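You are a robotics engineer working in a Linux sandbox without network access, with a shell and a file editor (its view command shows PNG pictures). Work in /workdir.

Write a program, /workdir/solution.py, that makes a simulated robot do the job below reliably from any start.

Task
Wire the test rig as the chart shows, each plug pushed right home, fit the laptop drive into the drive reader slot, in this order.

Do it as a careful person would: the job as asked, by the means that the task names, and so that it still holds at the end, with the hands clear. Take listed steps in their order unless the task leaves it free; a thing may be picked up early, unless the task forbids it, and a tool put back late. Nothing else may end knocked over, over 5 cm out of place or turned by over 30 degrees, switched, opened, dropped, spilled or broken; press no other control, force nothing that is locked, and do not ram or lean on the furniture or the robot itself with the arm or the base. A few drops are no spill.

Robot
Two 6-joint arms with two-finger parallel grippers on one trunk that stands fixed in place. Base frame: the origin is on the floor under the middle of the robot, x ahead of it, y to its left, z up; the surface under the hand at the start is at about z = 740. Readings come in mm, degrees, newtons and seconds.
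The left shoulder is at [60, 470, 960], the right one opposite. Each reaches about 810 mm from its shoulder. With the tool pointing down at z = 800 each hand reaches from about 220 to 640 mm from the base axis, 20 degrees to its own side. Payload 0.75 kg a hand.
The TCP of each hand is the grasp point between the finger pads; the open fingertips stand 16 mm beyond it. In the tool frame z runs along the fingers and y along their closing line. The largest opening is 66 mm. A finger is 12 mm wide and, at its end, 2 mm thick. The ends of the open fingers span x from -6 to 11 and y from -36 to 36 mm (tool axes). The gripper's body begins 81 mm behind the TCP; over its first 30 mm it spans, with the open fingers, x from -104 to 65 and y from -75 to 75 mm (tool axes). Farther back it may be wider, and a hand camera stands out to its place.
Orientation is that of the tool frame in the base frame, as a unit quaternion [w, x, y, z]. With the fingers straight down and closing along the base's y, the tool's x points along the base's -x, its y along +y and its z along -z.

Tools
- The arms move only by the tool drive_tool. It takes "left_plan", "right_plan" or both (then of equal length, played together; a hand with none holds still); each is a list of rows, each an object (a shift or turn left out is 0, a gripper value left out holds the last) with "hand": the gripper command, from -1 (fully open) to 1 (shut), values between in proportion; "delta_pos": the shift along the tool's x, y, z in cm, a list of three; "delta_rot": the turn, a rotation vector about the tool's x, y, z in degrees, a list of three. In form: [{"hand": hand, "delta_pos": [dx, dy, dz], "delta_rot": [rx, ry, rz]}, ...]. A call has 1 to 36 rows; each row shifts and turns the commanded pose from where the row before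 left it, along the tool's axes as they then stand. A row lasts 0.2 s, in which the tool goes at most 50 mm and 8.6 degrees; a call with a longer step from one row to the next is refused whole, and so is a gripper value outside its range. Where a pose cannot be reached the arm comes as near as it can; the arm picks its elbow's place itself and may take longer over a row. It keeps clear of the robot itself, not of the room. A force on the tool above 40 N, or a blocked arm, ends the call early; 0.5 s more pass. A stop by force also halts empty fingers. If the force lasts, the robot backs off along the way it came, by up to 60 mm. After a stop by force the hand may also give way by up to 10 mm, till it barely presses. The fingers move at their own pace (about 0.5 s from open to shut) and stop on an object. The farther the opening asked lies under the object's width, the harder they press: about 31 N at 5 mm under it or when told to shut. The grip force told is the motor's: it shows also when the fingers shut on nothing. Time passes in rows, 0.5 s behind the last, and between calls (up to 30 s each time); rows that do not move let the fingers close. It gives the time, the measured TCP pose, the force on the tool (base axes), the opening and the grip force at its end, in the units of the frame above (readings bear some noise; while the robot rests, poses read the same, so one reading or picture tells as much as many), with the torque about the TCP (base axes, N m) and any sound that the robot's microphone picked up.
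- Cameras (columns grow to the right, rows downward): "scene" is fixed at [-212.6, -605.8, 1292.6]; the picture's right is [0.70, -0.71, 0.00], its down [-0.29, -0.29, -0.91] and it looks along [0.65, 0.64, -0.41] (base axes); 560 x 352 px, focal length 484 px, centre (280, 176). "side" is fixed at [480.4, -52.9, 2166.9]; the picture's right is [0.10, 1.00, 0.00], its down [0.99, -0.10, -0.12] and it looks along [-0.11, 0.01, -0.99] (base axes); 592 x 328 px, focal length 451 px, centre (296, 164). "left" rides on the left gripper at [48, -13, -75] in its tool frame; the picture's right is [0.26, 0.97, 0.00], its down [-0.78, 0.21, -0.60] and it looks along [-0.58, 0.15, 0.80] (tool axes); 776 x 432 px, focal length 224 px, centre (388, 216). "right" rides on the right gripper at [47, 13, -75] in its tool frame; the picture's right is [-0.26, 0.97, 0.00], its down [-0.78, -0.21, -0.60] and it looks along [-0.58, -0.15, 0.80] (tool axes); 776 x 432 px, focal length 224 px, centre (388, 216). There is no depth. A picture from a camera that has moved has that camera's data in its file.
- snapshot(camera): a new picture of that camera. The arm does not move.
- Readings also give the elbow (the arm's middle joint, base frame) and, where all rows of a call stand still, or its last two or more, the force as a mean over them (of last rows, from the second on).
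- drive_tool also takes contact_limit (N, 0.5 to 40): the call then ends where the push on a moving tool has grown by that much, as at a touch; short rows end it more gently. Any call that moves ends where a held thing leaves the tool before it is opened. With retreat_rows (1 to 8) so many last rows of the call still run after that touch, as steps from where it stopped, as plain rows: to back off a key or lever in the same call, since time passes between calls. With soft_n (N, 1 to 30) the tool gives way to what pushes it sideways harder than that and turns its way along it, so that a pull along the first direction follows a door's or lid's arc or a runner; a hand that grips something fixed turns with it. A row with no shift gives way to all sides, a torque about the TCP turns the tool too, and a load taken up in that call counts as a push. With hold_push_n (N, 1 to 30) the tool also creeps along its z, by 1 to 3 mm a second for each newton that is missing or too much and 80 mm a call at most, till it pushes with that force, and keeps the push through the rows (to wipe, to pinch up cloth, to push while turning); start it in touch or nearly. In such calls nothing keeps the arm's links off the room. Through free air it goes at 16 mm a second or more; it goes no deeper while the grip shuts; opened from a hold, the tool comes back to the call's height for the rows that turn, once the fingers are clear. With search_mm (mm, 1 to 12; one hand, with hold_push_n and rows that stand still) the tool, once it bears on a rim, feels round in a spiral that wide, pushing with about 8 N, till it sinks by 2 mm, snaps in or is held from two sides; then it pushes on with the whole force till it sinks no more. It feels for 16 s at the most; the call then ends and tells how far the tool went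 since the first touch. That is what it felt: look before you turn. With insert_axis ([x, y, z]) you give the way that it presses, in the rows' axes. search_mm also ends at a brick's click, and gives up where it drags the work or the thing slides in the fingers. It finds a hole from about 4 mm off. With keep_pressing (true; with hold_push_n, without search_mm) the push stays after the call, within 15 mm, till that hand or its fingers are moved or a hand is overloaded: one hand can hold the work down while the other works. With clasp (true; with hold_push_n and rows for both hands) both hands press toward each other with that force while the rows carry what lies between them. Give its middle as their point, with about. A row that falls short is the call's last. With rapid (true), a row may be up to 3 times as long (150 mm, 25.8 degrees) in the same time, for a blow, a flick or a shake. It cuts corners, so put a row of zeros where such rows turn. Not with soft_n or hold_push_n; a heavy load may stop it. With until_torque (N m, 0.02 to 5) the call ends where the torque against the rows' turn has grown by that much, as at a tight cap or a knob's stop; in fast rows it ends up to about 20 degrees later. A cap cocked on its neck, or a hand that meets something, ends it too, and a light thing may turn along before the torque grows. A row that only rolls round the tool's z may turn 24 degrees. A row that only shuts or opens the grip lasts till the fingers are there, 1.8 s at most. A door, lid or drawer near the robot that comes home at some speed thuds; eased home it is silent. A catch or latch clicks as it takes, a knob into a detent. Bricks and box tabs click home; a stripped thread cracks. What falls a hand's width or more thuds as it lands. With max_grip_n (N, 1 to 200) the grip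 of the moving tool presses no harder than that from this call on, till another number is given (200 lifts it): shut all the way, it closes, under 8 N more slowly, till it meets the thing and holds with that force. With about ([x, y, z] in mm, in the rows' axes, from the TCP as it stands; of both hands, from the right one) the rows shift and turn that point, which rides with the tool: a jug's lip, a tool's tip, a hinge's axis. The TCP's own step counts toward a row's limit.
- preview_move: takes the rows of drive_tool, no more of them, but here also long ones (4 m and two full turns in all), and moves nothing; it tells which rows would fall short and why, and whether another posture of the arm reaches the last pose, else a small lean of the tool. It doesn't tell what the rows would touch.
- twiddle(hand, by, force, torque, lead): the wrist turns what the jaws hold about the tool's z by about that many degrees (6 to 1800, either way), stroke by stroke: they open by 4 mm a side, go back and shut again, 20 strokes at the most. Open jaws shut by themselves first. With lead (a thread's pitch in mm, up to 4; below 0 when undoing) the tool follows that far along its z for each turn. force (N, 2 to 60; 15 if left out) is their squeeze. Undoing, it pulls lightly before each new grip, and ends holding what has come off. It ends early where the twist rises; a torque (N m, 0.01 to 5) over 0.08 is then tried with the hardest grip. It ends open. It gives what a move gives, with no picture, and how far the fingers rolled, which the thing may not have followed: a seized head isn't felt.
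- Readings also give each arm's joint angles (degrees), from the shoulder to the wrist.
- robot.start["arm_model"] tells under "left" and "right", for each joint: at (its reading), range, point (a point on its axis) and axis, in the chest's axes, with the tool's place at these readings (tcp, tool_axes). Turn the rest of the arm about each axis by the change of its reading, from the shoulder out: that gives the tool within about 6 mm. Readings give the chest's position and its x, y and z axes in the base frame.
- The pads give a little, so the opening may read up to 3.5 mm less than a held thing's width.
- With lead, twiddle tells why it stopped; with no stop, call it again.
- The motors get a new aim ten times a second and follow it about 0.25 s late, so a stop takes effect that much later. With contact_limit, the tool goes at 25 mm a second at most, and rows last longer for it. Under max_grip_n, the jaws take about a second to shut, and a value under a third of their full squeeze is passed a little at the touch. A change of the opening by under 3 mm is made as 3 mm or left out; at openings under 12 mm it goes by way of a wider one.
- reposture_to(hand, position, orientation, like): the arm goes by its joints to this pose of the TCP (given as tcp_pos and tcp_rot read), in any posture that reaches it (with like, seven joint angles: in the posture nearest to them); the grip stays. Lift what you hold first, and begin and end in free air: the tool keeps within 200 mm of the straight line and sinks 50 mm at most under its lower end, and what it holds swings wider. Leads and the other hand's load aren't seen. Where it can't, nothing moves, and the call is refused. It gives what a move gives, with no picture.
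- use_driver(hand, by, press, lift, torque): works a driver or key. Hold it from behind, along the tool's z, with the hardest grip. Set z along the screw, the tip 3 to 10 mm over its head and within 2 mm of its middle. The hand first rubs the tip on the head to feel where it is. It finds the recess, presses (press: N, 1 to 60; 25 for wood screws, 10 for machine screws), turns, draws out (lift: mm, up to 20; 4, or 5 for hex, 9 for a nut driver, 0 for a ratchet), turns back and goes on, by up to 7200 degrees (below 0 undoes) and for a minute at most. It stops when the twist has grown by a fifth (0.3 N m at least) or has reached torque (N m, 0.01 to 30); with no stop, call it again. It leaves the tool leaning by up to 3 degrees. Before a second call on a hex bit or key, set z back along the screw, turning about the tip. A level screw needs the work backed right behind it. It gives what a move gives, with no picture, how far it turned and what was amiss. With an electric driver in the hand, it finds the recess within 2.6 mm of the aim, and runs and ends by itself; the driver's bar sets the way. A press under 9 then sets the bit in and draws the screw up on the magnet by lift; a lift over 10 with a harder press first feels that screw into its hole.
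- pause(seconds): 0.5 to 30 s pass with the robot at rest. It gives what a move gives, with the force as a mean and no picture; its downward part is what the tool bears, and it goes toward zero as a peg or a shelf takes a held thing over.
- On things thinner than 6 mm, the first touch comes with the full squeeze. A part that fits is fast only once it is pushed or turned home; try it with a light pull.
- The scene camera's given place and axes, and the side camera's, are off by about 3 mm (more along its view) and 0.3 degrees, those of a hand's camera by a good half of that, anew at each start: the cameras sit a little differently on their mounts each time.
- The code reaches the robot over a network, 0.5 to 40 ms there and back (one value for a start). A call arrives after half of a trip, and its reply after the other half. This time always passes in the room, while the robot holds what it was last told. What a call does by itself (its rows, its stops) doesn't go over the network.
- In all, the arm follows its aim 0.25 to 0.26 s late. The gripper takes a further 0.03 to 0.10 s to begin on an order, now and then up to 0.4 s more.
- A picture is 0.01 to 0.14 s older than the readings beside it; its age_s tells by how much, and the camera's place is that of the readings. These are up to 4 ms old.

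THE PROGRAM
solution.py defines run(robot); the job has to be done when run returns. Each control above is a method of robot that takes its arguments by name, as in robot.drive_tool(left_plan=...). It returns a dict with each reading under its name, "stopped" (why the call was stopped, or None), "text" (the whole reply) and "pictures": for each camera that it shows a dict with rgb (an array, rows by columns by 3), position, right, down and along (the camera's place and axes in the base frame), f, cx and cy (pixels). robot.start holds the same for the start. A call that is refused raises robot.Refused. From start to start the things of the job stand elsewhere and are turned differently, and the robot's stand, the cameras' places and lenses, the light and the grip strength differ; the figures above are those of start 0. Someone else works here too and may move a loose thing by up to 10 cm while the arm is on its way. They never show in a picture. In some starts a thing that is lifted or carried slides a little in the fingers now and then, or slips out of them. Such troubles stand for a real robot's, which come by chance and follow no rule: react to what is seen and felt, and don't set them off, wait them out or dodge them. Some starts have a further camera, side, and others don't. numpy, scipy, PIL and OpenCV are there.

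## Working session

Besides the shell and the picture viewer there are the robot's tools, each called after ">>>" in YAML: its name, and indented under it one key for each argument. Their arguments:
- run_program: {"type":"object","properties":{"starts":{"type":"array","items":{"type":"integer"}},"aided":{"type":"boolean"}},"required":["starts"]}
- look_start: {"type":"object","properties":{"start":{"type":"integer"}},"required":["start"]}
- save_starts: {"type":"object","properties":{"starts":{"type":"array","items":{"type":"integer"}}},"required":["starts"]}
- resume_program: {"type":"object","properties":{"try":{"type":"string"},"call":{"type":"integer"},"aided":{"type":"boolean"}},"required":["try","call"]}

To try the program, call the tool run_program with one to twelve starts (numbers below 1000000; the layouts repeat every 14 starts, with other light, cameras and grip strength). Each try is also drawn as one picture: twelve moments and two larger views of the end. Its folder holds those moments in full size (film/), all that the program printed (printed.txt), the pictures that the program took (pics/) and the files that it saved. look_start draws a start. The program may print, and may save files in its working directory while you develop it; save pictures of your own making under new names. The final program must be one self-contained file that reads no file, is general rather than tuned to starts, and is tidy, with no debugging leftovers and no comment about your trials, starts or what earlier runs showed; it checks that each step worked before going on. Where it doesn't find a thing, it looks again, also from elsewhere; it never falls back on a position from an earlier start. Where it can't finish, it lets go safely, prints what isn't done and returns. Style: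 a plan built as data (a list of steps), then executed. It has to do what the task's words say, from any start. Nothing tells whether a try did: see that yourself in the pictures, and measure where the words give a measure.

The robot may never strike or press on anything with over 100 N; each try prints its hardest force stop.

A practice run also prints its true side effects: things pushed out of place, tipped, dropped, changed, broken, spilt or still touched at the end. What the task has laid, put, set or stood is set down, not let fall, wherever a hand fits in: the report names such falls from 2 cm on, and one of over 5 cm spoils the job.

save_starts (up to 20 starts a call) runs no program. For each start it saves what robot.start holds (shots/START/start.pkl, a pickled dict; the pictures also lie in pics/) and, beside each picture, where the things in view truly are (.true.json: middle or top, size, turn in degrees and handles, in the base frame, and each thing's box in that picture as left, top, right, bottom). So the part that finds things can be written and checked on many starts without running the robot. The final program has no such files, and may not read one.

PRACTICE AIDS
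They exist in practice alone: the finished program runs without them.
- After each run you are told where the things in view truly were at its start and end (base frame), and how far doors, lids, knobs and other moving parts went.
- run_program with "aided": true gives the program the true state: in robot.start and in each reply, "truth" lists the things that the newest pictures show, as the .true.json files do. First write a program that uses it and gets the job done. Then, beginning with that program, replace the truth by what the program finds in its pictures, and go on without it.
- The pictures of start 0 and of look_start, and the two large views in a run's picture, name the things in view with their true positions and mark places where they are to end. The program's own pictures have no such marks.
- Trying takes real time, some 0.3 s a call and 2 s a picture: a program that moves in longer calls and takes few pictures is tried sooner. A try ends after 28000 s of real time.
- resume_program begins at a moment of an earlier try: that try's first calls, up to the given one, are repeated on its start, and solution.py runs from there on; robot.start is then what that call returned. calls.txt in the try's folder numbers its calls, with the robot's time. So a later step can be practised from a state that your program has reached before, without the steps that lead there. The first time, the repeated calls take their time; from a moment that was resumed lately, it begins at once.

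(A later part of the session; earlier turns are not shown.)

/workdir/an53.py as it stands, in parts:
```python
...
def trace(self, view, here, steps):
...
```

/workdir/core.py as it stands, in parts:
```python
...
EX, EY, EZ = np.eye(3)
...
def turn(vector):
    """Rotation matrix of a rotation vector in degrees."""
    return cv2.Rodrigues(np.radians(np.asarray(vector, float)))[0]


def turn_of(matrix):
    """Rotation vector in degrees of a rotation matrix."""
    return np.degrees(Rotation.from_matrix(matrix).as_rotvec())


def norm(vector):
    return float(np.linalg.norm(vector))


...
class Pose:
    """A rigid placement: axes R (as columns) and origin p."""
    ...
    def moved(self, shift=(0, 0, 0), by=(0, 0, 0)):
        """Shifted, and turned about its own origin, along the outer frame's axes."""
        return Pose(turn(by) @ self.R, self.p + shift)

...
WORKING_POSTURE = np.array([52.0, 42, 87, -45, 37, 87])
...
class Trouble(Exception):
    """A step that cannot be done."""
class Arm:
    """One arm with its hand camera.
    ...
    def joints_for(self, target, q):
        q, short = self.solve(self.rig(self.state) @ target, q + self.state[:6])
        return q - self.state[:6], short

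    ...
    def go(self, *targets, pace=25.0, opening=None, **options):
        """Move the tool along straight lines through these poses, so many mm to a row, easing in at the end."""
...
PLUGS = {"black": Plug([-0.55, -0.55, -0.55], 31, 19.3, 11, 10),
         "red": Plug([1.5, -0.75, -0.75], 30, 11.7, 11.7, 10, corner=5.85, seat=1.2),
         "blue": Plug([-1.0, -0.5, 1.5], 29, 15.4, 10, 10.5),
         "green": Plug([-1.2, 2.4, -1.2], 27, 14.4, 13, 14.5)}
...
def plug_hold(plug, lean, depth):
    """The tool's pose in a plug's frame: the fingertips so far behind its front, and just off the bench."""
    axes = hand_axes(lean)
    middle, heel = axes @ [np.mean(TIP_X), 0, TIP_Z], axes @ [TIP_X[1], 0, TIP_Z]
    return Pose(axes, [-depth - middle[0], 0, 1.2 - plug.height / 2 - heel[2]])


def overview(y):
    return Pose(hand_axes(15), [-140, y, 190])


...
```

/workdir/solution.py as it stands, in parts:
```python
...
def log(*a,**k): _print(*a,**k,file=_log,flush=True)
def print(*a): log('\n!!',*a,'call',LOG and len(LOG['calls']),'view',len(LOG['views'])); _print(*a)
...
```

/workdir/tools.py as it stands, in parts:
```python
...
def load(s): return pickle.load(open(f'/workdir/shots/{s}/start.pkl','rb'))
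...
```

>>> run_program:
  starts: [140,141,142,144,145,146,147,148,149,150,151,152]

```text
start 140: the program ran to its end; ended at 590 s after 353 calls; force stops 1, the hardest at 40 N; side effects: none; picture: runs/033_start140/film.png
truly, at the start (base frame, mm): black video lead middle [388.0, 305.0, 743.0]; black plug middle [475.0, 318.0, 745.0], turned -113.0 degrees; black plug middle [439.0, 233.0, 745.0], turned -113.0 degrees; red power lead middle [358.0, 151.0, 743.0]; red plug middle [446.0, 156.0, 746.0], turned -118.0 degrees; red plug middle [403.0, 75.0, 746.0], turned -118.0 degrees; blue usb lead middle [376.0, -166.0, 743.0]; blue plug middle [457.0, -129.0, 745.0], turned -94.0 degrees; blue plug middle [446.0, -215.0, 745.0], turned -94.0 degrees; green network lead middle [381.0, -209.0, 744.0]; green plug middle [466.0, -179.0, 746.0], turned -100.0 degrees; green plug middle [447.0, -269.0, 746.0], turned -100.0 degrees; laptop drive middle [448.0, -382.0, 795.0], turned -103.0 degrees; drive reader slot top [541.0, -195.0, 811.0], turned -90.0 degrees; drive holder middle [448.0, -382.0, 753.0], turned -103.0 degrees; battery shell middle [346.0, -545.0, 747.0], turned -2.0 degrees
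truly, at the end (base frame, mm): black video lead middle [416.0, 156.0, 771.0]; black plug middle [483.0, 245.0, 778.0], turned -90.0 degrees; black plug middle [483.0, 69.0, 778.0], turned -90.0 degrees; red power lead middle [409.0, 81.0, 770.0]; red plug middle [483.0, 27.0, 779.0], turned -90.0 degrees; blue usb lead middle [412.0, -126.0, 765.0]; blue plug middle [483.0, -57.0, 778.0], turned -90.0 degrees; blue plug middle [483.0, -195.0, 778.0], turned -91.0 degrees; green network lead middle [421.0, -195.0, 769.0]; green plug middle [486.0, -99.0, 778.0], turned -89.0 degrees; green plug middle [487.0, -291.0, 778.0], turned -90.0 degrees; laptop drive middle [542.0, -195.0, 861.0], turned -91.0 degrees; drive reader slot top [541.0, -195.0, 811.0], turned -90.0 degrees; drive holder middle [448.0, -382.0, 753.0], turned -103.0 degrees; battery shell middle [346.0, -545.0, 747.0], turned -2.0 degrees; caddy middle [417.0, 625.0, 755.0], turned -90.0 degrees

start 141: the program ran to its end; ended at 612 s after 363 calls; force stops 0; side effects: none; picture: runs/033_start141/film.png
truly, at the start (base frame, mm): black video lead middle [376.0, 249.0, 743.0]; black plug middle [464.0, 254.0, 745.0], turned -118.0 degrees; black plug middle [420.0, 173.0, 745.0], turned -118.0 degrees; red power lead middle [325.0, 9.0, 743.0]; red plug middle [387.0, 71.0, 746.0], turned -76.0 degrees; red plug middle [409.0, -18.0, 746.0], turned -76.0 degrees; blue usb lead middle [378.0, -242.0, 743.0]; blue plug middle [427.0, -170.0, 745.0], turned -66.0 degrees; blue plug middle [465.0, -254.0, 745.0], turned -66.0 degrees; green network lead middle [317.0, -312.0, 743.0]; green plug middle [396.0, -269.0, 747.0], turned -92.0 degrees; green plug middle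 [393.0, -361.0, 746.0], turned -92.0 degrees; laptop drive middle [401.0, -512.0, 795.0], turned -142.0 degrees; drive reader slot top [542.0, -295.0, 811.0], turned -90.0 degrees; drive holder middle [401.0, -512.0, 753.0], turned -142.0 degrees
truly, at the end (base frame, mm): black video lead middle [416.0, 56.0, 768.0]; black plug middle [483.0, 145.0, 778.0], turned -90.0 degrees; black plug middle [482.0, -31.0, 778.0], turned -91.0 degrees; red power lead middle [409.0, -19.0, 772.0]; red plug middle [484.0, 34.0, 778.0], turned -89.0 degrees; red plug middle [484.0, -73.0, 778.0], turned -91.0 degrees; blue usb lead middle [412.0, -226.0, 766.0]; blue plug middle [484.0, -157.0, 778.0], turned -90.0 degrees; blue plug middle [483.0, -295.0, 778.0], turned -90.0 degrees; green network lead middle [420.0, -294.0, 771.0]; green plug middle [486.0, -199.0, 778.0], turned -90.0 degrees; green plug middle [486.0, -391.0, 778.0], turned -90.0 degrees; laptop drive middle [542.0, -296.0, 861.0], turned -90.0 degrees; drive reader slot top [542.0, -295.0, 811.0], turned -90.0 degrees; drive holder middle [401.0, -512.0, 753.0], turned -143.0 degrees; caddy middle [417.0, 525.0, 755.0], turned -90.0 degrees

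start 142: the program ran to its end; ended at 591 s after 347 calls; force stops 0; side effects: none; picture: runs/033_start142/film.png
truly, at the start (base frame, mm): black video lead middle [379.0, 286.0, 743.0]; black plug middle [448.0, 340.0, 745.0], turned -84.0 degrees; black plug middle [458.0, 248.0, 745.0], turned -84.0 degrees; red power lead middle [381.0, 35.0, 743.0]; red plug middle [427.0, 110.0, 746.0], turned -63.0 degrees; red plug middle [469.0, 28.0, 746.0], turned -63.0 degrees; blue usb lead middle [341.0, -48.0, 743.0]; blue plug middle [402.0, 15.0, 745.0], turned -76.0 degrees; blue plug middle [425.0, -74.0, 745.0], turned -76.0 degrees; green network lead middle [379.0, -253.0, 743.0]; green plug middle [445.0, -192.0, 746.0], turned -78.0 degrees; green plug middle [464.0, -283.0, 746.0], turned -78.0 degrees; laptop drive middle [454.0, -380.0, 795.0], turned -90.0 degrees; drive reader slot top [542.0, -195.0, 811.0], turned -90.0 degrees; wiring chart middle [709.0, -5.0, 873.0], turned -83.0 degrees; drive holder middle [454.0, -380.0, 753.0], turned -90.0 degrees
truly, at the end (base frame, mm): black video lead middle [415.0, 156.0, 773.0]; black plug middle [482.0, 245.0, 778.0], turned -90.0 degrees; black plug middle [482.0, 69.0, 778.0], turned -90.0 degrees; red power lead middle [409.0, 83.0, 768.0]; red plug middle [483.0, 134.0, 779.0], turned -91.0 degrees; red plug middle [484.0, 28.0, 778.0], turned -91.0 degrees; blue usb lead middle [412.0, -126.0, 767.0]; blue plug middle [484.0, -57.0, 778.0], turned -90.0 degrees; blue plug middle [484.0, -195.0, 778.0], turned -90.0 degrees; green network lead middle [421.0, -195.0, 770.0]; green plug middle [487.0, -99.0, 778.0], turned -90.0 degrees; green plug middle [487.0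, -291.0, 778.0], turned -90.0 degrees; laptop drive middle [542.0, -196.0, 861.0], turned -91.0 degrees; drive reader slot top [542.0, -195.0, 811.0], turned -90.0 degrees; drive holder middle [453.0, -380.0, 753.0], turned -90.0 degrees; battery shell middle [346.0, -545.0, 747.0], turned -2.0 degrees

start 144: the program ran to its end; ended at 598 s after 357 calls; force stops 0; side effects: none; picture: runs/033_start144/film.png
truly, at the start (base frame, mm): black video lead middle [329.0, 288.0, 743.0]; black plug middle [411.0, 319.0, 745.0], turned -101.0 degrees; black plug middle [393.0, 229.0, 745.0], turned -101.0 degrees; red power lead middle [351.0, 98.0, 743.0]; red plug middle [428.0, 142.0, 746.0], turned -92.0 degrees; red plug middle [425.0, 50.0, 746.0], turned -92.0 degrees; blue usb lead middle [366.0, -73.0, 743.0]; blue plug middle [439.0, -22.0, 745.0], turned -87.0 degrees; blue plug middle [444.0, -114.0, 745.0], turned -87.0 degrees; green network lead middle [345.0, -213.0, 743.0]; green plug middle [435.0, -212.0, 746.0], turned -120.0 degrees; green plug middle [388.0, -291.0, 746.0], turned -120.0 degrees; laptop drive middle [435.0, -405.0, 795.0], turned -126.0 degrees; drive reader slot top [541.0, -195.0, 811.0], turned -90.0 degrees; drive holder middle [435.0, -405.0, 753.0], turned -126.0 degrees; wiring chart middle [722.0, -72.0, 873.0], turned -86.0 degrees
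truly, at the end (base frame, mm): black video lead middle [416.0, 155.0, 770.0]; black plug middle [482.0, 245.0, 778.0], turned -90.0 degrees; black plug middle [482.0, 69.0, 778.0], turned -91.0 degrees; red power lead middle [409.0, 80.0, 768.0]; red plug middle [484.0, 134.0, 778.0], turned -90.0 degrees; red plug middle [484.0, 27.0, 778.0], turned -90.0 degrees; blue usb lead middle [412.0, -127.0, 768.0]; blue plug middle [484.0, -57.0, 778.0], turned -90.0 degrees; blue plug middle [483.0, -195.0, 778.0], turned -90.0 degrees; green network lead middle [420.0, -197.0, 771.0]; green plug middle [486.0, -99.0, 778.0], turned -90.0 degrees; green plug middle [486.0, -291.0, 778.0], turned -91.0 degrees; laptop drive middle [542.0, -195.0, 861.0], turned -91.0 degrees; drive reader slot top [541.0, -195.0, 811.0], turned -90.0 degrees; drive holder middle [434.0, -404.0, 753.0], turned -127.0 degrees; battery shell middle [346.0, -545.0, 747.0], turned -2.0 degrees

start 145: the program ran to its end; ended at 578 s after 350 calls; force stops 2, the hardest at 40 N; side effects: none; picture: runs/033_start145/film.png
truly, at the start (base frame, mm): black video lead middle [387.0, 192.0, 743.0]; black plug middle [453.0, 249.0, 745.0], turned -81.0 degrees; black plug middle [468.0, 158.0, 745.0], turned -81.0 degrees; red power lead middle [304.0, 137.0, 742.0]; red plug middle [390.0, 157.0, 746.0], turned -108.0 degrees; red plug middle [362.0, 70.0, 746.0], turned -108.0 degrees; blue usb lead middle [339.0, -50.0, 743.0]; blue plug middle [411.0, 1.0, 745.0], turned -86.0 degrees; blue plug middle [417.0, -91.0, 745.0], turned -86.0 degrees; green network lead middle [332.0, -230.0, 743.0]; green plug middle [380.0, -155.0, 746.0], turned -63.0 degrees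; green plug middle [421.0, -237.0, 746.0], turned -63.0 degrees; laptop drive middle [421.0, -399.0, 795.0], turned -125.0 degrees; drive reader slot top [541.0, -195.0, 811.0], turned -90.0 degrees; drive holder middle [421.0, -399.0, 753.0], turned -125.0 degrees; battery shell middle [346.0, -545.0, 747.0], turned -2.0 degrees
truly, at the end (base frame, mm): black video lead middle [416.0, 156.0, 768.0]; black plug middle [483.0, 245.0, 778.0], turned -90.0 degrees; black plug middle [482.0, 69.0, 778.0], turned -91.0 degrees; red power lead middle [409.0, 81.0, 771.0]; red plug middle [484.0, 134.0, 778.0], turned -90.0 degrees; red plug middle [484.0, 27.0, 778.0], turned -90.0 degrees; blue usb lead middle [412.0, -124.0, 767.0]; blue plug middle [484.0, -57.0, 778.0], turned -90.0 degrees; blue plug middle [484.0, -195.0, 778.0], turned -90.0 degrees; green network lead middle [421.0, -195.0, 770.0]; green plug middle [487.0, -99.0, 778.0], turned -90.0 degrees; green plug middle [486.0, -291.0, 778.0], turned -90.0 degrees; laptop drive middle [541.0, -196.0, 861.0], turned -91.0 degrees; drive reader slot top [541.0, -195.0, 811.0], turned -90.0 degrees; drive holder middle [420.0, -399.0, 753.0], turned -126.0 degrees; battery shell middle [346.0, -545.0, 747.0], turned -2.0 degrees

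start 146: the program ran to its end; ended at 600 s after 353 calls; force stops 3, the hardest at 40 N; side effects: none; picture: runs/033_start146/film.png
truly, at the start (base frame, mm): black video lead middle [354.0, 210.0, 743.0]; black plug middle [409.0, 279.0, 745.0], turned -70.0 degrees; black plug middle [441.0, 193.0, 745.0], turned -70.0 degrees; red power lead middle [401.0, 30.0, 743.0]; red plug middle [478.0, 73.0, 746.0], turned -92.0 degrees; red plug middle [474.0, -19.0, 746.0], turned -92.0 degrees; blue usb lead middle [353.0, 2.0, 744.0]; blue plug middle [439.0, 20.0, 745.0], turned -109.0 degrees; blue plug middle [408.0, -66.0, 745.0], turned -110.0 degrees; green network lead middle [339.0, -220.0, 743.0]; green plug middle [398.0, -152.0, 746.0], turned -72.0 degrees; green plug middle [427.0, -239.0, 746.0], turned -72.0 degrees; laptop drive middle [428.0, -371.0, 795.0], turned -111.0 degrees; drive reader slot top [541.0, -195.0, 811.0], turned -90.0 degrees; drive holder middle [428.0, -371.0, 753.0], turned -111.0 degrees
truly, at the end (base frame, mm): black video lead middle [416.0, 159.0, 771.0]; black plug middle [482.0, 245.0, 778.0], turned -90.0 degrees; black plug middle [482.0, 69.0, 778.0], turned -91.0 degrees; red power lead middle [409.0, 79.0, 768.0]; red plug middle [484.0, 134.0, 778.0], turned -89.0 degrees; red plug middle [484.0, 27.0, 778.0], turned -89.0 degrees; blue usb lead middle [415.0, -128.0, 769.0]; blue plug middle [484.0, -57.0, 778.0], turned -90.0 degrees; blue plug middle [483.0, -195.0, 778.0], turned -91.0 degrees; green network lead middle [420.0, -190.0, 769.0]; green plug middle [486.0, -99.0, 778.0], turned -90.0 degrees; green plug middle [487.0, -291.0, 778.0], turned -90.0 degrees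; laptop drive middle [542.0, -196.0, 861.0], turned -91.0 degrees; drive reader slot top [541.0, -195.0, 811.0], turned -90.0 degrees; drive holder middle [428.0, -371.0, 753.0], turned -111.0 degrees; battery shell middle [346.0, -545.0, 747.0], turned -2.0 degrees
Trouble with plug 7 of 8: a blue plug is not where it was

start 147: the program ran to its end; ended at 593 s after 365 calls; force stops 0; side effects: none; picture: runs/033_start147/film.png
truly, at the start (base frame, mm): black video lead middle [354.0, 203.0, 743.0]; black plug middle [393.0, 282.0, 745.0], turned -58.0 degrees; black plug middle [442.0, 204.0, 745.0], turned -58.0 degrees; red power lead middle [302.0, 106.0, 742.0]; red plug middle [386.0, 129.0, 746.0], turned -106.0 degrees; red plug middle [361.0, 42.0, 746.0], turned -106.0 degrees; blue usb lead middle [376.0, -71.0, 743.0]; blue plug middle [440.0, -12.0, 745.0], turned -79.0 degrees; blue plug middle [458.0, -102.0, 745.0], turned -79.0 degrees; green network lead middle [387.0, -260.0, 743.0]; green plug middle [475.0, -243.0, 746.0], turned -110.0 degrees; green plug middle [444.0, -330.0, 746.0], turned -110.0 degrees; laptop drive middle [430.0, -404.0, 795.0], turned -162.0 degrees; drive reader slot top [541.0, -195.0, 811.0], turned -90.0 degrees; drive holder middle [430.0, -404.0, 753.0], turned -162.0 degrees; battery shell middle [346.0, -545.0, 747.0], turned -2.0 degrees
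truly, at the end (base frame, mm): black video lead middle [415.0, 156.0, 771.0]; black plug middle [482.0, 245.0, 778.0], turned -90.0 degrees; black plug middle [482.0, 69.0, 777.0], turned -91.0 degrees; red power lead middle [409.0, 80.0, 769.0]; red plug middle [483.0, 134.0, 779.0], turned -90.0 degrees; red plug middle [484.0, 27.0, 778.0], turned -90.0 degrees; blue usb lead middle [411.0, -125.0, 766.0]; blue plug middle [483.0, -57.0, 777.0], turned -90.0 degrees; blue plug middle [483.0, -194.0, 777.0], turned -92.0 degrees; green network lead middle [421.0, -196.0, 771.0]; green plug middle [487.0, -99.0, 778.0], turned -90.0 degrees; green plug middle [486.0, -291.0, 778.0], turned -91.0 degrees; laptop drive middle [541.0, -196.0, 861.0], turned -91.0 degrees; drive reader slot top [541.0, -195.0, 811.0], turned -90.0 degrees; drive holder middle [430.0, -404.0, 753.0], turned -162.0 degrees; battery shell middle [346.0, -545.0, 747.0], turned -2.0 degrees

start 148: the program ran to its end; ended at 600 s after 367 calls; force stops 3, the hardest at 40 N; side effects: none; picture: runs/033_start148/film.png
truly, at the start (base frame, mm): black video lead middle [352.0, 322.0, 743.0]; black plug middle [436.0, 348.0, 745.0], turned -104.0 degrees; black plug middle [413.0, 259.0, 745.0], turned -104.0 degrees; red power lead middle [351.0, 55.0, 743.0]; red plug middle [419.0, 112.0, 746.0], turned -81.0 degrees; red plug middle [433.0, 21.0, 746.0], turned -81.0 degrees; blue usb lead middle [334.0, -108.0, 744.0]; blue plug middle [419.0, -47.0, 745.0], turned -76.0 degrees; blue plug middle [399.0, -163.0, 749.0], turned -94.0 degrees; green network lead middle [360.0, -187.0, 743.0]; green plug middle [457.0, -187.0, 746.0], turned -117.0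 degrees; green plug middle [391.0, -272.0, 746.0], turned -127.0 degrees; laptop drive middle [400.0, -390.0, 795.0], turned -144.0 degrees; drive reader slot top [541.0, -195.0, 811.0], turned -90.0 degrees; drive holder middle [400.0, -390.0, 753.0], turned -144.0 degrees; battery shell middle [346.0, -545.0, 747.0], turned -2.0 degrees
truly, at the end (base frame, mm): black video lead middle [416.0, 156.0, 771.0]; black plug middle [482.0, 245.0, 778.0], turned -90.0 degrees; black plug middle [482.0, 69.0, 778.0], turned -90.0 degrees; red power lead middle [409.0, 81.0, 767.0]; red plug middle [483.0, 134.0, 779.0], turned -91.0 degrees; red plug middle [484.0, 27.0, 777.0], turned -90.0 degrees; blue usb lead middle [415.0, -130.0, 769.0]; blue plug middle [484.0, -57.0, 778.0], turned -90.0 degrees; blue plug middle [483.0, -195.0, 779.0], turned -90.0 degrees; green network lead middle [417.0, -192.0, 766.0]; green plug middle [486.0, -99.0, 778.0], turned -90.0 degrees; green plug middle [487.0, -291.0, 778.0], turned -90.0 degrees; laptop drive middle [541.0, -195.0, 861.0], turned -92.0 degrees; drive reader slot top [541.0, -195.0, 811.0], turned -90.0 degrees; drive holder middle [401.0, -390.0, 753.0], turned -144.0 degrees; battery shell middle [346.0, -545.0, 747.0], turned -2.0 degrees

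start 149: the program ran to its end; ended at 575 s after 335 calls; force stops 0; side effects: none; picture: runs/033_start149/film.png
truly, at the start (base frame, mm): black video lead middle [387.0, 153.0, 743.0]; black plug middle [431.0, 230.0, 745.0], turned -61.0 degrees; black plug middle [475.0, 149.0, 745.0], turned -61.0 degrees; red power lead middle [374.0, -48.0, 743.0]; red plug middle [449.0, -1.0, 746.0], turned -89.0 degrees; red plug middle [450.0, -93.0, 746.0], turned -89.0 degrees; blue usb lead middle [369.0, -218.0, 745.0]; blue plug middle [428.0, -142.0, 745.0], turned -75.0 degrees; blue plug middle [453.0, -231.0, 745.0], turned -75.0 degrees; green network lead middle [345.0, -336.0, 743.0]; green plug middle [386.0, -256.0, 746.0], turned -58.0 degrees; green plug middle [434.0, -335.0, 746.0], turned -58.0 degrees; laptop drive middle [400.0, -434.0, 795.0], turned -132.0 degrees; drive reader slot top [542.0, -245.0, 811.0], turned -90.0 degrees; drive holder middle [400.0, -434.0, 753.0], turned -132.0 degrees; wiring chart middle [711.0, -79.0, 873.0], turned -87.0 degrees
truly, at the end (base frame, mm): black video lead middle [415.0, 106.0, 772.0]; black plug middle [482.0, 195.0, 778.0], turned -90.0 degrees; black plug middle [482.0, 20.0, 778.0], turned -91.0 degrees; red power lead middle [409.0, 30.0, 767.0]; red plug middle [484.0, 84.0, 778.0], turned -89.0 degrees; red plug middle [484.0, -23.0, 777.0], turned -89.0 degrees; blue usb lead middle [409.0, -186.0, 772.0]; blue plug middle [483.0, -107.0, 778.0], turned -90.0 degrees; blue plug middle [484.0, -245.0, 778.0], turned -90.0 degrees; green network lead middle [422.0, -245.0, 768.0]; green plug middle [487.0, -149.0, 778.0], turned -90.0 degrees; green plug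 middle [487.0, -341.0, 778.0], turned -90.0 degrees; laptop drive middle [542.0, -244.0, 861.0], turned -90.0 degrees; drive reader slot top [542.0, -245.0, 811.0], turned -90.0 degrees; drive holder middle [400.0, -434.0, 753.0], turned -132.0 degrees; caddy middle [417.0, 575.0, 755.0], turned -90.0 degrees

start 150: the program ran to its end; ended at 604 s after 360 calls; force stops 1, the hardest at 40 N; side effects: none; picture: runs/033_start150/film.png
truly, at the start (base frame, mm): black video lead middle [384.0, 248.0, 743.0]; black plug middle [469.0, 267.0, 745.0], turned -109.0 degrees; black plug middle [440.0, 180.0, 745.0], turned -109.0 degrees; red power lead middle [328.0, 79.0, 743.0]; red plug middle [396.0, 135.0, 746.0], turned -83.0 degrees; red plug middle [408.0, 43.0, 746.0], turned -83.0 degrees; blue usb lead middle [395.0, -40.0, 743.0]; blue plug middle [473.0, 1.0, 745.0], turned -93.0 degrees; blue plug middle [467.0, -90.0, 745.0], turned -93.0 degrees; green network lead middle [297.0, -183.0, 742.0]; green plug middle [380.0, -150.0, 746.0], turned -99.0 degrees; green plug middle [365.0, -241.0, 746.0], turned -99.0 degrees; laptop drive middle [437.0, -380.0, 795.0], turned -97.0 degrees; drive reader slot top [541.0, -195.0, 811.0], turned -90.0 degrees; drive holder middle [437.0, -380.0, 753.0], turned -97.0 degrees; wiring chart middle [699.0, -115.0, 873.0], turned -85.0 degrees
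truly, at the end (base frame, mm): black video lead middle [416.0, 156.0, 771.0]; black plug middle [482.0, 69.0, 778.0], turned -90.0 degrees; red power lead middle [410.0, 81.0, 768.0]; red plug middle [484.0, 134.0, 778.0], turned -90.0 degrees; red plug middle [484.0, 27.0, 778.0], turned -90.0 degrees; blue usb lead middle [415.0, -129.0, 769.0]; blue plug middle [484.0, -57.0, 778.0], turned -90.0 degrees; blue plug middle [483.0, -195.0, 778.0], turned -90.0 degrees; green network lead middle [419.0, -192.0, 769.0]; green plug middle [486.0, -99.0, 778.0], turned -89.0 degrees; green plug middle [487.0, -291.0, 778.0], turned -90.0 degrees; laptop drive middle [541.0, -195.0, 861.0], turned -91.0 degrees; drive reader slot top [541.0, -195.0, 811.0], turned -90.0 degrees; drive holder middle [437.0, -380.0, 753.0], turned -97.0 degrees; battery shell middle [346.0, -545.0, 747.0], turned -2.0 degrees; caddy middle [417.0, 625.0, 755.0], turned -90.0 degrees

start 151: the program ran to its end; ended at 544 s after 326 calls; force stops 1, the hardest at 40 N; side effects: none; picture: runs/033_start151/film.png
truly, at the start (base frame, mm): black video lead middle [317.0, 227.0, 744.0]; black plug middle [359.0, 303.0, 745.0], turned -61.0 degrees; black plug middle [405.0, 224.0, 746.0], turned -61.0 degrees; red power lead middle [357.0, 151.0, 743.0]; red plug middle [443.0, 174.0, 746.0], turned -107.0 degrees; red plug middle [416.0, 86.0, 746.0], turned -107.0 degrees; blue usb lead middle [389.0, -49.0, 743.0]; blue plug middle [477.0, -43.0, 745.0], turned -117.0 degrees; blue plug middle [435.0, -125.0, 745.0], turned -117.0 degrees; green network lead middle [387.0, -283.0, 743.0]; green plug middle [454.0, -224.0, 746.0], turned -79.0 degrees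; green plug middle [471.0, -314.0, 746.0], turned -79.0 degrees; laptop drive middle [406.0, -394.0, 795.0], turned -117.0 degrees; drive reader slot top [542.0, -195.0, 811.0], turned -90.0 degrees; drive holder middle [406.0, -394.0, 753.0], turned -117.0 degrees
truly, at the end (base frame, mm): black video lead middle [416.0, 159.0, 771.0]; black plug middle [482.0, 245.0, 778.0], turned -90.0 degrees; black plug middle [482.0, 69.0, 778.0], turned -90.0 degrees; red power lead middle [409.0, 81.0, 766.0]; red plug middle [484.0, 134.0, 778.0], turned -90.0 degrees; red plug middle [484.0, 27.0, 778.0], turned -90.0 degrees; blue usb lead middle [412.0, -125.0, 767.0]; blue plug middle [484.0, -57.0, 778.0], turned -90.0 degrees; blue plug middle [484.0, -195.0, 778.0], turned -90.0 degrees; green network lead middle [421.0, -194.0, 770.0]; green plug middle [487.0, -99.0, 778.0], turned -90.0 degrees; green plug middle [487.0, -291.0, 778.0], turned -91.0 degrees; laptop drive middle [542.0, -195.0, 861.0], turned -91.0 degrees; drive reader slot top [542.0, -195.0, 811.0], turned -90.0 degrees; drive holder middle [406.0, -395.0, 753.0], turned -118.0 degrees; battery shell middle [346.0, -545.0, 747.0], turned -2.0 degrees

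start 152: the simulator could not run this start; take another
```

```bash
cd /workdir; python sm.py 033 | cut -c1-220; grep -a "^check" runs/033_start140/log.txt runs/033_start150/log.txt | cut -c1-120
```

```text
##### 033_start140 red329 red222 bla264 blu138 gre96 bla440 blu0 gre-96 | drive grips 1 lowerings 3 ['[-0.1,-1.2,0.3,-0.2,-0.2,-0.3] 1.00'] ['wired 8 t 589.8']
##### 033_start141 bla264 bla264 red329 blu138 gre96 blu0 red222 gre-96 bla440 | drive grips 1 lowerings 1 ['[0.0,-1.7,0.1,-0.1,-0.1,0.5] 1.00'] ['wired 8 t 612.3']
== black 264 ([-64.1,460.0],-28) t=60 hazard [0.0,6.9] view 13
 grasp left cost -0.1 [-16.1,0.0,13.5] 25 48
 grasp left cost 1.2 [-18.8,0.0,13.5] 35 48
 grasp right cost 0.1 [-16.1,0.0,13.5] 25 48
 hand over [-70.0,244.0,5.5]
 above [-0.4,-0.2,0.3,0.3,-0.1,-0.0] 0.91
 near [-0.5,0.2,0.1,1.2,0.7,0.1] 0.92
 down [0.7,-0.5,-0.1,0.0,0.8,-0.5] grip 19.1
##### 033_start142 blu138 red329 gre96 red222 bla264 blu0 blu0 gre-96 bla440 | drive grips 1 lowerings 1 ['[0.0,-1.8,0.3,-0.1,-0.1,0.3] 1.00'] ['wired 8 t 590.9']
== blue 0 ([-60.1,122.5],37) t=321 hazard [2.0,2.6] view 39
 grasp right cost -0.1 [-16.1,0.0,14.0] 25 48
 tow right [-143.9,66.1] 4.5 -27 [-15.0,-26.0,0.0] to [-82.0,105.9] 40
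 down [0.3,0.1,-0.3,-1.1,0.5,0.1] grip 2.7
##### 033_start144 red222 blu0 bla264 gre-96 red329 bla440 gre96 gre96 blu138 | drive grips 1 lowerings 1 ['[0.2,-0.8,0.0,0.0,-0.1,1.0] 1.00'] ['wired 8 t 597.9']
== green 96 ([-47.2,-21.5],-4) t=368 hazard [2.2,4.8] view 44
 grasp right cost 0.0 [-16.1,0.0,12.5] 25 48
 tow right [-128.1,-6.0] 4.5 -17 [-27.5,-47.6,0.0] to [-77.7,-26.2] 19
 down [-0.7,-1.6,-0.9,-0.7,0.8,0.1] grip 3.0
##### 033_start145 bla264 red329 blu138 gre96 blu0 red222 bla440 gre-96 | drive grips 1 lowerings 1 ['[0.0,-2.5,0.1,-0.1,-0.1,0.4] 1.00'] ['wired 8 t 578.4']
== black 264 ([-15.1,355.0],9) t=61 hazard [0.1,8.6] view 13
 grasp left cost 0.0 [-16.1,0.0,13.5] 25 48
 above [-0.9,-0.1,0.9,-1.0,0.5,0.0] 1.00
 near [-0.1,0.3,0.1,1.1,-0.3,0.4] 1.00
 down [1.1,-0.2,0.2,0.5,0.8,-0.4] grip 18.9
  hold 1.00 [-1.0,0.4,-0.2,0.1,1.7,0.3]   hold 0.98 [0.2,0.1,-0.1,0.1,-0.3,0.4] 
  at [264.0,0.0] [-2.5,-0.2,-0.2] [0.4,1.3,0.7] [0.8,-0.7,-0.2] 2.1/20 3.1/21 4.1/24 5.0/22 5.7/33 5.9/26 6.0/40 6.1/37 6.2/35 6.0/37 6.2/36 6.5/38 6.8/35 7.1/38 7.0/4 NOSNAP STOP
  hold 0.96 [-0.4,0.3,-0.2,-0.3,0.4,0.1]   hold 0.96 [0.4,-0.0,0.0,-0.1,-0.5,0.1] 
  at [264.0,0.0] [-2.8,-0.0,-0.1] [-0.4,-0.2,-0.0] [0.7,-0.7,-0.2] 1.4/14 2.7/19 4.0/21 5.4/28 9.4/23 snap
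##### 033_start146 red329 red222 bla440 bla264 gre96 blu0 blu138 blu138 blu138 gre-96 | drive grips 1 lowerings 1 ['[0.0,-1.2,0.3,-0.1,-0.1,0.3] 1.00'] ['wired 8 t 600.4']
== blue 138 ([-84.2,236.8],79) t=343 hazard [0.2,1.4] view 45
 grasp right cost 0.0 [-16.1,0.0,14.0] 25 48
 above [3.3,3.2,-1.1,-3.8,9.8,-4.3] 0.46
!! Trouble with plug 7 of 8: a blue plug is not where it was call 219 view 47
== blue 138 ([-84.2,236.5],79) t=361 hazard [0.2,1.4] view 47
 grasp right cost 0.0 [-16.1,0.0,14.0] 25 48
 tow right [-99.3,174.0] 4.5 56 [-47.6,-27.5,0.0] to [-106.9,196.7] 52
 down [1.3,1.3,2.0,1.5,-1.1,0.1] grip 0.0
##### 033_start147 gre-96 red222 bla264 blu0 gre96 blu138 red329 bla440 | drive grips 1 lowerings 1 ['[-0.0,-2.7,0.2,-0.0,-0.1,0.2] 1.00'] ['wired 8 t 592.6']
== black 264 ([-43.2,407.0],32) t=154 hazard [0.5,3.7] view 23
 grasp left cost 0.0 [-16.1,0.0,13.5] 25 48
 above [-0.8,-0.2,0.5,-0.2,0.1,-0.1] 1.00
 near [0.6,0.5,-0.5,1.8,-1.1,0.3] 0.99
 down [0.6,2.4,-0.1,0.5,0.6,-0.1] grip 19.1
  hold 0.98 [0.1,0.1,1.1,1.2,1.1,0.9]   hold 0.98 [-0.4,0.1,0.1,0.7,0.5,0.1] 
  at [264.0,0.0] [-1.8,-1.2,0.7] [2.0,1.9,0.5] [0.7,-0.9,0.0] 1.6/15 2.9/22 3.2/25 3.3/29 3.4/34 NOSNAP
  hold 1.00 [-0.1,0.1,-0.1,-0.0,0.2,-0.1]   hold 0.94 [0.3,0.2,-0.1,0.0,-0.4,0.1] 
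  at [264.0,0.0] [-1.8,1.0,-0.0] [-0.6,-0.4,-0.0] [1.0,1.1,-0.4] 2.0/6 3.4/19 4.7/13 5.4/25 6.3/29 9.7/22 snap
== blue 0 ([-25.4,96.0],11) t=229 hazard [1.1,3.3] view 30
 grasp right cost -0.1 [-16.1,0.0,14.0] 25 48
 above [-0.5,0.3,0.6,0.1,-0.8,0.6] 1.00
 near [-0.9,0.4,0.4,-0.5,0.3,0.6] 1.00
 down [0.1,0.2,-0.6,1.0,-0.5,-0.1] grip 14.9
  hold 1.00 [0.3,-0.0,-0.3,-0.5,0.4,0.1]   hold 1.00 [-0.0,-0.2,0.2,-0.0,-0.5,-0.4] 
  at [0.0,0.0] [-3.2,-1.8,-0.4] [-0.3,-0.1,-0.4] [0.9,1.7,0.7] 1.0/24 1.0/24 1.0/28 NOSNAP
  hold 1.00 [0.2,0.0,-0.0,-0.0,0.3,-0.0]   hold 1.00 [-0.4,-0.2,0.2,0.1,-0.2,-0.2] 
  at [0.0,0.0] [-2.7,0.2,0.5] [0.2,0.2,-0.2] [1.4,-0.2,-0.2] 2.3/10 4.2/20 5.0/18 8.8/21 snap
 wide [-1.6,0.3,0.2,0.7,0.3,-2.4] 0.91
##### 033_start148 blu138 red329 gre96 bla264 red222 blu0 gre-96 bla440 | drive grips 1 lowerings 3 ['[-0.0,-1.1,0.0,-0.1,-0.2,0.1] 1.00'] ['wired 8 t 599.7']
== black 440 ([-99.4,421.4],58) t=414 hazard [2.3,2.3] view 51
 grasp left cost -0.1 [-16.1,0.0,13.5] 25 48
 above [-1.7,-0.3,0.9,0.2,1.7,0.2] 1.00
 near [-1.1,-0.4,0.0,1.5,0.3,0.5] 1.00
 down [-1.3,1.0,-1.0,0.5,0.5,-0.2] grip 18.9
  hold 0.92 [1.0,0.2,0.0,-0.0,1.9,1.2]   hold 0.93 [-0.1,0.3,0.0,0.0,0.1,0.2] 
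  at [440.0,0.0] [-2.1,1.0,0.2] [-0.4,1.9,1.4] [0.4,1.3,-0.5] 0.6/13 0.7/20 0.8/23 NOSNAP
  hold 0.91 [-0.0,-0.2,0.1,-0.1,-0.1,-0.2]   hold 0.91 [0.6,-0.0,-0.4,-0.2,-0.5,-0.3] NL
  at [440.0,0.0] [-0.4,0.2,1.0] [-0.7,-0.8,-1.0] [0.4,0.2,-0.7] 2.0/12 3.3/12 4.7/16 7.4/15 9.9/22 snap
##### 033_start149 red329 red222 blu138 bla264 gre96 bla440 blu0 gre-96 | drive grips 1 lowerings 1 ['[0.1,-0.5,0.2,-0.0,-0.1,0.7] 1.00'] ['wired 8 t 575.1']
##### 033_start150 blu0 bla264 gre96 gre96 red329 red222 bla440 blu138 gre-96 | drive grips 1 lowerings 1 ['[0.1,-1.0,0.0,-0.0,-0.2,0.6] 1.00'] ['wired 8 t 604.2']
== green 96 ([-106.9,42.8],-9) t=163 hazard [1.5,4.9] view 23
 grasp right cost 0.0 [-16.1,0.0,12.5] 25 48
 tow right [-110.3,43.3] 14.4 -9 [26.0,15.0,0.0] to [-80.9,57.8] -9
 down [0.4,0.6,1.4,-0.2,0.4,0.9] grip 13.9
== blue 138 ([-54.3,144.1],35) t=389 hazard [1.3,1.6] view 45
 grasp right cost 0.0 [-16.1,0.0,14.0] 25 48
 above [-0.4,0.6,0.2,-0.3,-0.1,0.8] 0.91
 near [-0.6,0.8,0.3,0.3,0.4,1.0] 0.82
 down [-0.1,-0.6,-0.5,0.2,-0.1,0.2] grip 14.9
 draw out 40
  hold 1.00 [0.1,-0.4,0.5,-0.4,-0.0,-0.3]   hold 1.00 [-0.3,-0.1,0.2,-0.2,-0.1,-0.3] 
  at [138.0,0.0] [-2.0,-0.3,0.6] [-0.7,0.3,-0.9] [0.7,1.4,0.4] 1.0/24 1.4/29 3.8/16 5.3/33 5.8/6 NOSNAP STOP
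  hold 1.00 [0.2,-0.0,-0.1,-0.1,-0.3,-0.1]   hold 1.00 [-0.7,0.1,0.5,0.1,0.6,-0.0] 
  at [138.0,0.0] [-2.6,-0.3,0.4] [0.1,0.3,0.2] [0.7,0.9,0.7] 0.8/26 1.0/26 3.1/10 4.8/28 8.9/27 snap
##### 033_start151 red329 blu138 red222 bla440 bla264 gre96 blu0 gre-96 | drive grips 1 lowerings 1 ['[0.1,-1.1,0.2,-0.0,-0.1,0.7] 1.00'] ['wired 8 t 544.4']
##### 033_start152 red222 gre96 bla264 blu138 blu138 blu138 red329 red329 red329 blu0 bla440 gre-96 red329 red329 red329 red329 | drive grips 0 lowerings 0 [] []
== blue 138 ([-60.9,201.1],-16) t=236 hazard [1.6,5.4] view 34
 grasp right cost 0.0 [-16.1,0.0,14.0] 25 48
 tow left [-81.5,207.0] 15.4 -16 [-27.5,-47.6,0.0] to [-88.4,153.5] -16
 down [0.7,0.0,-0.5,1.4,0.7,0.1] grip 14.8
== blue 138 ([-84.7,152.3],-35) t=283 hazard [1.6,5.4] view 36
 grasp right cost 0.8 [-13.4,0.0,13.5] 15 36
 tow left [-137.8,199.5] 4.5 -64 [0.0,30.0,0.0] to [-99.0,170.1] -57
 down [-0.9,-0.0,0.2,0.3,0.0,0.6] grip 2.2
== red 329 ([-125.6,177.9],114) t=369 hazard [0.9,4.3] view 43
 grasp left cost 6.4 [-14.9,0.0,11.8] 6 36
 tow right [-123.0,171.9] 11.7 -66 [0.0,30.0,0.0] to [-125.6,207.9] 114
 down [-0.1,-0.5,-0.8,-1.4,0.6,-0.5] grip 10.6
!! Trouble with plug 5 of 8: the right arm cannot reach there call 215 view 45
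== red 329 ([-128.7,181.0],118) t=406 hazard [0.9,3.6] view 45
 tow right [-104.5,138.7] 4.5 -54 [-27.5,-47.6,0.0] to [-126.1,139.0] 82
 down [0.7,-0.6,1.0,-0.0,-0.0,0.1] grip 0.0
== red 329 ([-136.3,181.3],116) t=453 hazard [0.9,3.6] view 47
 grasp right cost 0.1 [-16.1,0.0,13.2] 25 48
 grasp right cost 1.2 [-20.1,0.0,13.2] 25 48
 grasp left cost -0.0 [-16.1,0.0,13.2] 25 48
 hand over [-115.0,253.8,5.8]
!! Trouble with plug 5 of 8: stopped in row 14 (right hand): the force on the tool passed its limit at 43 N (the readings are from after the stop); the commanded pose is now the measured one call 245 view 49
== red 329 ([-144.9,195.8],112) t=644 hazard [0.7,0.7] view 64
 grasp left cost 6.4 [-14.9,0.0,11.8] 6 36
 tow right [-139.0,181.4] 11.7 -68 [26.0,15.0,0.0] to [-118.9,210.8] 112
 down [0.1,-0.4,-0.6,-0.8,0.3,-0.3] grip 10.4
== red 329 ([-117.5,211.6],106) t=684 hazard [0.7,0.7] view 66
 grasp left cost 6.4 [-14.9,0.0,11.8] 6 36
 above [0.2,0.1,-0.2,1.2,0.4,-0.7] 1.00
 near [0.2,0.1,0.3,1.7,-0.4,-1.0] 1.00
 landed [3.2,-5.8,9.8,-1.7,-1.1,-0.1]
!! Trouble with plug 8 of 8: something lay in the way beside a red plug call 366 view 69
== red 329 ([-117.4,211.1],106) t=707 hazard [0.6,0.6] view 69
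 grasp left cost 6.4 [-14.9,0.0,11.8] 6 36
 tow right [-106.5,172.0] 7.3 -74 [-47.6,-27.5,0.0] to [-131.2,177.3] 53
 down [-0.1,-1.0,-0.0,-0.2,-0.2,0.3] grip 5.6
== red 329 ([-174.1,182.2],127) t=747 hazard [0.6,0.6] view 71
 grasp right cost 0.1 [-16.1,0.0,13.2] 25 48
 grasp right cost 2.2 [-22.8,0.0,13.1] 35 48
 grasp left cost -0.0 [-16.1,0.0,13.2] 25 48
 hand over [-85.0,253.8,5.8]
runs/033_start140/log.txt:check black 440.0 [-0.4, -0.5, 0.1, -0.4, 0.3, -0.1] 0.88 True
runs/033_start140/log.txt:check red 329.0 [1.2, 0.0, -0.2, 0.1, -0.5, -0.3] 0.80 True
runs/033_start140/log.txt:check black 264.0 [-0.3, 0.4, -0.1, 0.2, -0.5, 0.3] 0.78 True
runs/033_start140/log.txt:check red 222.0 [2.1, 0.3, 0.0, 0.0, -0.1, 0.3] 0.74 True
runs/033_start140/log.txt:check blue 138.0 [-0.9, -0.2, 0.2, 0.7, 0.6, 0.2] 0.88 True
runs/033_start140/log.txt:check green 96.0 [-0.8, -0.1, 0.0, 0.3, 0.5, 0.6] 0.82 True
runs/033_start140/log.txt:check blue 0.0 [-0.7, 0.3, 0.2, 0.5, 0.7, -0.6] 0.85 True
runs/033_start140/log.txt:check green -96.0 [-0.5, 0.3, 0.0, 0.6, 0.4, -0.0] 0.82 True
runs/033_start150/log.txt:check black 440.0 [-0.8, -0.2, 0.4, -0.7, 1.0, 0.2] 0.90 True
runs/033_start150/log.txt:check red 329.0 [0.8, -0.2, 0.0, -0.0, 0.1, -0.0] 0.80 True
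runs/033_start150/log.txt:check black 264.0 [-0.7, 0.4, 0.2, -0.4, 0.6, 0.2] 0.81 True
runs/033_start150/log.txt:check red 222.0 [1.6, -0.1, 0.0, -0.0, 0.2, 0.0] 0.80 True
runs/033_start150/log.txt:check blue 138.0 [-0.7, -0.2, 0.3, 0.9, 1.0, 0.0] 0.85 True
runs/033_start150/log.txt:check green 96.0 [-0.8, -0.3, -0.1, 0.3, 0.1, 0.3] 0.82 True
runs/033_start150/log.txt:check blue 0.0 [-0.5, -0.1, 0.1, 0.5, 0.5, -0.0] 0.85 True
runs/033_start150/log.txt:check green -96.0 [-0.6, 0.0, 0.2, 1.0, 0.8, -0.0] 0.80 True
```

```bash
cd /workdir && ls -la --time-style=full-iso runs/033_start152 runs/033_start151 | cut -c1-140; ls runs/033_start152/pics | tail -5; tail -5 runs/033_start152/calls.txt | cut -c1-300; tail -12 runs/033_start152/log.txt | cut -c1-250; cat runs/033_start152/printed.txt; ps aux --sort=-%cpu | head -5 | cut -c1-200
```

```text
runs/033_start151:
total 34696
drwxr-xr-x   4 agent agent     4096 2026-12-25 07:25:18.061958572 +0000 .
drwxr-xr-x 147 agent agent     4096 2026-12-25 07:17:10.241937997 +0000 ..
-rw-r--r--   1 agent agent     7193 1970-01-01 00:00:00.000000000 +0000 calls.txt
drwxr-xr-x   2 agent agent     4096 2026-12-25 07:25:17.941958567 +0000 film
-rw-r--r--   1 agent agent  1590381 1970-01-01 00:00:00.000000000 +0000 film.png
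-rw-r--r--   1 agent agent 33801603 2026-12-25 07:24:59.389957785 +0000 log.pkl
-rw-r--r--   1 agent agent     5730 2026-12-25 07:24:59.365957784 +0000 log.txt
drwxr-xr-x   2 agent agent     4096 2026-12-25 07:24:54.682710969 +0000 pics
-rw-r--r--   1 agent agent        0 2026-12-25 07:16:21.214510268 +0000 printed.txt
-rw-r--r--   1 agent agent    94620 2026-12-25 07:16:20.669842568 +0000 solution.py

runs/033_start152:
total 140
drwxr-xr-x   4 agent agent  4096 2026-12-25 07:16:22.845935998 +0000 .
drwxr-xr-x 147 agent agent  4096 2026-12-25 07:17:10.241937997 +0000 ..
drwxr-xr-x   2 agent agent 20480 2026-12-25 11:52:28.106634693 +0000 .link
-rw-r--r--   1 agent agent  6727 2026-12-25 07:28:19.217966213 +0000 log.txt
drwxr-xr-x   2 agent agent  4096 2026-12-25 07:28:18.682611621 +0000 pics
-rw-r--r--   1 agent agent   316 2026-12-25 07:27:37.217964442 +0000 printed.txt
-rw-r--r--   1 agent agent 94620 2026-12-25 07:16:21.968611427 +0000 solution.py
421_right.png
435_left.json
435_left.png
437_left.json
437_left.png
 landed [3.2, -5.8, 9.8, -1.7, -1.1, -0.1]

!! Trouble with plug 8 of 8: something lay in the way beside a red plug call 366 view 69
== red 329 ([-117.4, 211.1], 106) t=707 hazard [0.6, 0.6] view 69
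 grasp left cost 6.4 [-14.9, 0.0, 11.8] 6 36
 tow right [-106.5, 172.0] 7.3 -74 [-47.6, -27.5, 0.0] to [-131.2, 177.3] 53
 down [-0.1, -1.0, -0.0, -0.2, -0.2, 0.3] grip 5.6
== red 329 ([-174.1, 182.2], 127) t=747 hazard [0.6, 0.6] view 71
 grasp right cost 0.1 [-16.1, 0.0, 13.2] 25 48
 grasp right cost 2.2 [-22.8, 0.0, 13.1] 35 48
 grasp left cost -0.0 [-16.1, 0.0, 13.2] 25 48
 hand over [-85.0, 253.8, 5.8]
Trouble with plug 5 of 8: the right arm cannot reach there
Trouble with plug 5 of 8: stopped in row 14 (right hand): the force on the tool passed its limit at 43 N (the readings are from after the stop); the commanded pose is now the measured one
Trouble with plug 8 of 8: something lay in the way beside a red plug
USER       PID %CPU %MEM    VSZ   RSS TTY      STAT START   TIME COMMAND
root        51 33.5  0.0      0     0 ?        S    01:02 218:13 [kswapd0]
root      9321  3.2  0.0      0     0 ?        I<   11:49   0:07 [kworker/1:1H-kblockd]
root      9317  3.2  0.0      0     0 ?        I<   10:13   3:12 [kworker/1:0H-kblockd]tail: cannot open 'runs/033_start152/calls.txt' for reading: No such file or directory
```

```bash
cd /workdir && free -m && cat > an56.py <<'EOF'
import pickle, numpy as np, sys
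from core import *
import core
L=pickle.load(open('runs/033_start151/log.pkl','rb'))
class R:
    start=L['start']
core.Arm.record=lambda *a:None
v=[v for v in L['views'] if v['side']=='right' and v['tag']=='down'][-1]
for ly,label in (((-174.1,182.2,127),'second'),((-136.3,181.3,116),'first')):
    arm=Arm(R,'right',None); arm.state=v['state'].copy()
    arm.q=arm.joints_for(overview(253.8 if len(sys.argv)<2 else 182),WORKING_POSTURE)[0]
    plug=PLUGS['red']; lying=Pose(turn(EZ*ly[2]),[ly[0],ly[1],5.8]); hold=plug_hold(plug,35 if label=='second' else 25,17)
    target=(lying@hold).moved([-5,0,50])
    n=[0]; orig=Arm.rows_for; trace=[]
    def rf(self,step,longest):
        n[0]+=1; trace.append((n[0],round(norm(step.p),1),round(norm(turn_of(step.R)),1),'%.0e'%np.abs(step.R@step.R.T-np.eye(3)).max()))
        if norm(step.p)>1e4: raise Trouble('blow-up')
        return orig(self,step,longest)
    Arm.rows_for=rf
    got=[]
    Arm.drive=lambda self,rows,**k: got.append(len(rows))
    try: arm.go(target.moved(EZ*(85-target.p[2])),target)
    except Exception as e: print('EXC',repr(e))
    Arm.rows_for=orig
    print(label,np.round(arm.q),got); print(trace)
EOF
(ulimit -v 3000000; timeout 100 python an56.py)
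```

```text
               total        used        free      shared  buff/cache   available
Mem:            3984         369        3363          13         487        3615
Swap:              0           0           0
EXC Trouble('blow-up')
second [ 65.  63.  11. -15.  98.  63.] []
[(1, 15.1, 7.0, '3e-07'), (2, 7.7, 6.3, '6e-07'), (3, 7.6, 6.3, '1e-06'), (4, 7.5, 6.3, '3e-06'), (5, 7.5, 6.3, '5e-06'), (6, 7.4, 6.3, '1e-05'), (7, 7.4, 6.2, '2e-05'), (8, 7.4, 6.2, '4e-05'), (9, 7.3, 6.2, '8e-05'), (10, 7.3, 6.2, '2e-04'), (11, 7.3, 6.2, '3e-04'), (12, 29.4, 6.3, '6e-04'), (13, 7.9, 6.3, '1e-03'), (14, 7.0, 6.3, '2e-03'), (15, 7.0, 6.3, '5e-03'), (16, 2.2, 6.5, '9e-03'), (17, 7.1, 6.3, '2e-02'), (18, 7.0, 6.3, '4e-02'), (19, 7.0, 6.3, '8e-02'), (20, 6.9, 6.3, '2e-01'), (21, 3.6, 3.0, '4e-01'), (22, 14.2, 0.8, '9e-01'), (23, 11.2, 0.0, '3e+00'), (24, 60.1, 0.0, '1e+01'), (25, 3113.5, 0.0, '2e+02'), (26, 9654775.2, 0.0, '4e+04')]
first [ 65.  63.  11. -15.  98.  63.] [26]
[(1, 15.0, 6.9, '3e-07'), (2, 8.1, 6.3, '6e-07'), (3, 8.1, 6.3, '1e-06'), (4, 8.0, 6.3, '3e-06'), (5, 8.0, 6.3, '5e-06'), (6, 7.9, 6.3, '1e-05'), (7, 7.9, 6.3, '2e-05'), (8, 7.9, 6.3, '4e-05'), (9, 7.8, 6.2, '8e-05'), (10, 7.8, 6.2, '2e-04'), (11, 7.8, 6.2, '3e-04'), (12, 30.5, 6.5, '6e-04'), (13, 8.3, 6.3, '1e-03'), (14, 7.5, 6.3, '2e-03'), (15, 7.5, 6.3, '5e-03'), (16, 4.0, 6.4, '9e-03'), (17, 7.6, 6.3, '2e-02'), (18, 7.6, 6.3, '4e-02'), (19, 4.5, 3.8, '8e-02'), (20, 13.8, 0.7, '2e-01'), (21, 3.8, 0.0, '4e-01'), (22, 2.1, 0.0, '9e-01'), (23, 1.9, 0.0, '3e+00'), (24, 1.6, 0.0, '1e+01')]
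```

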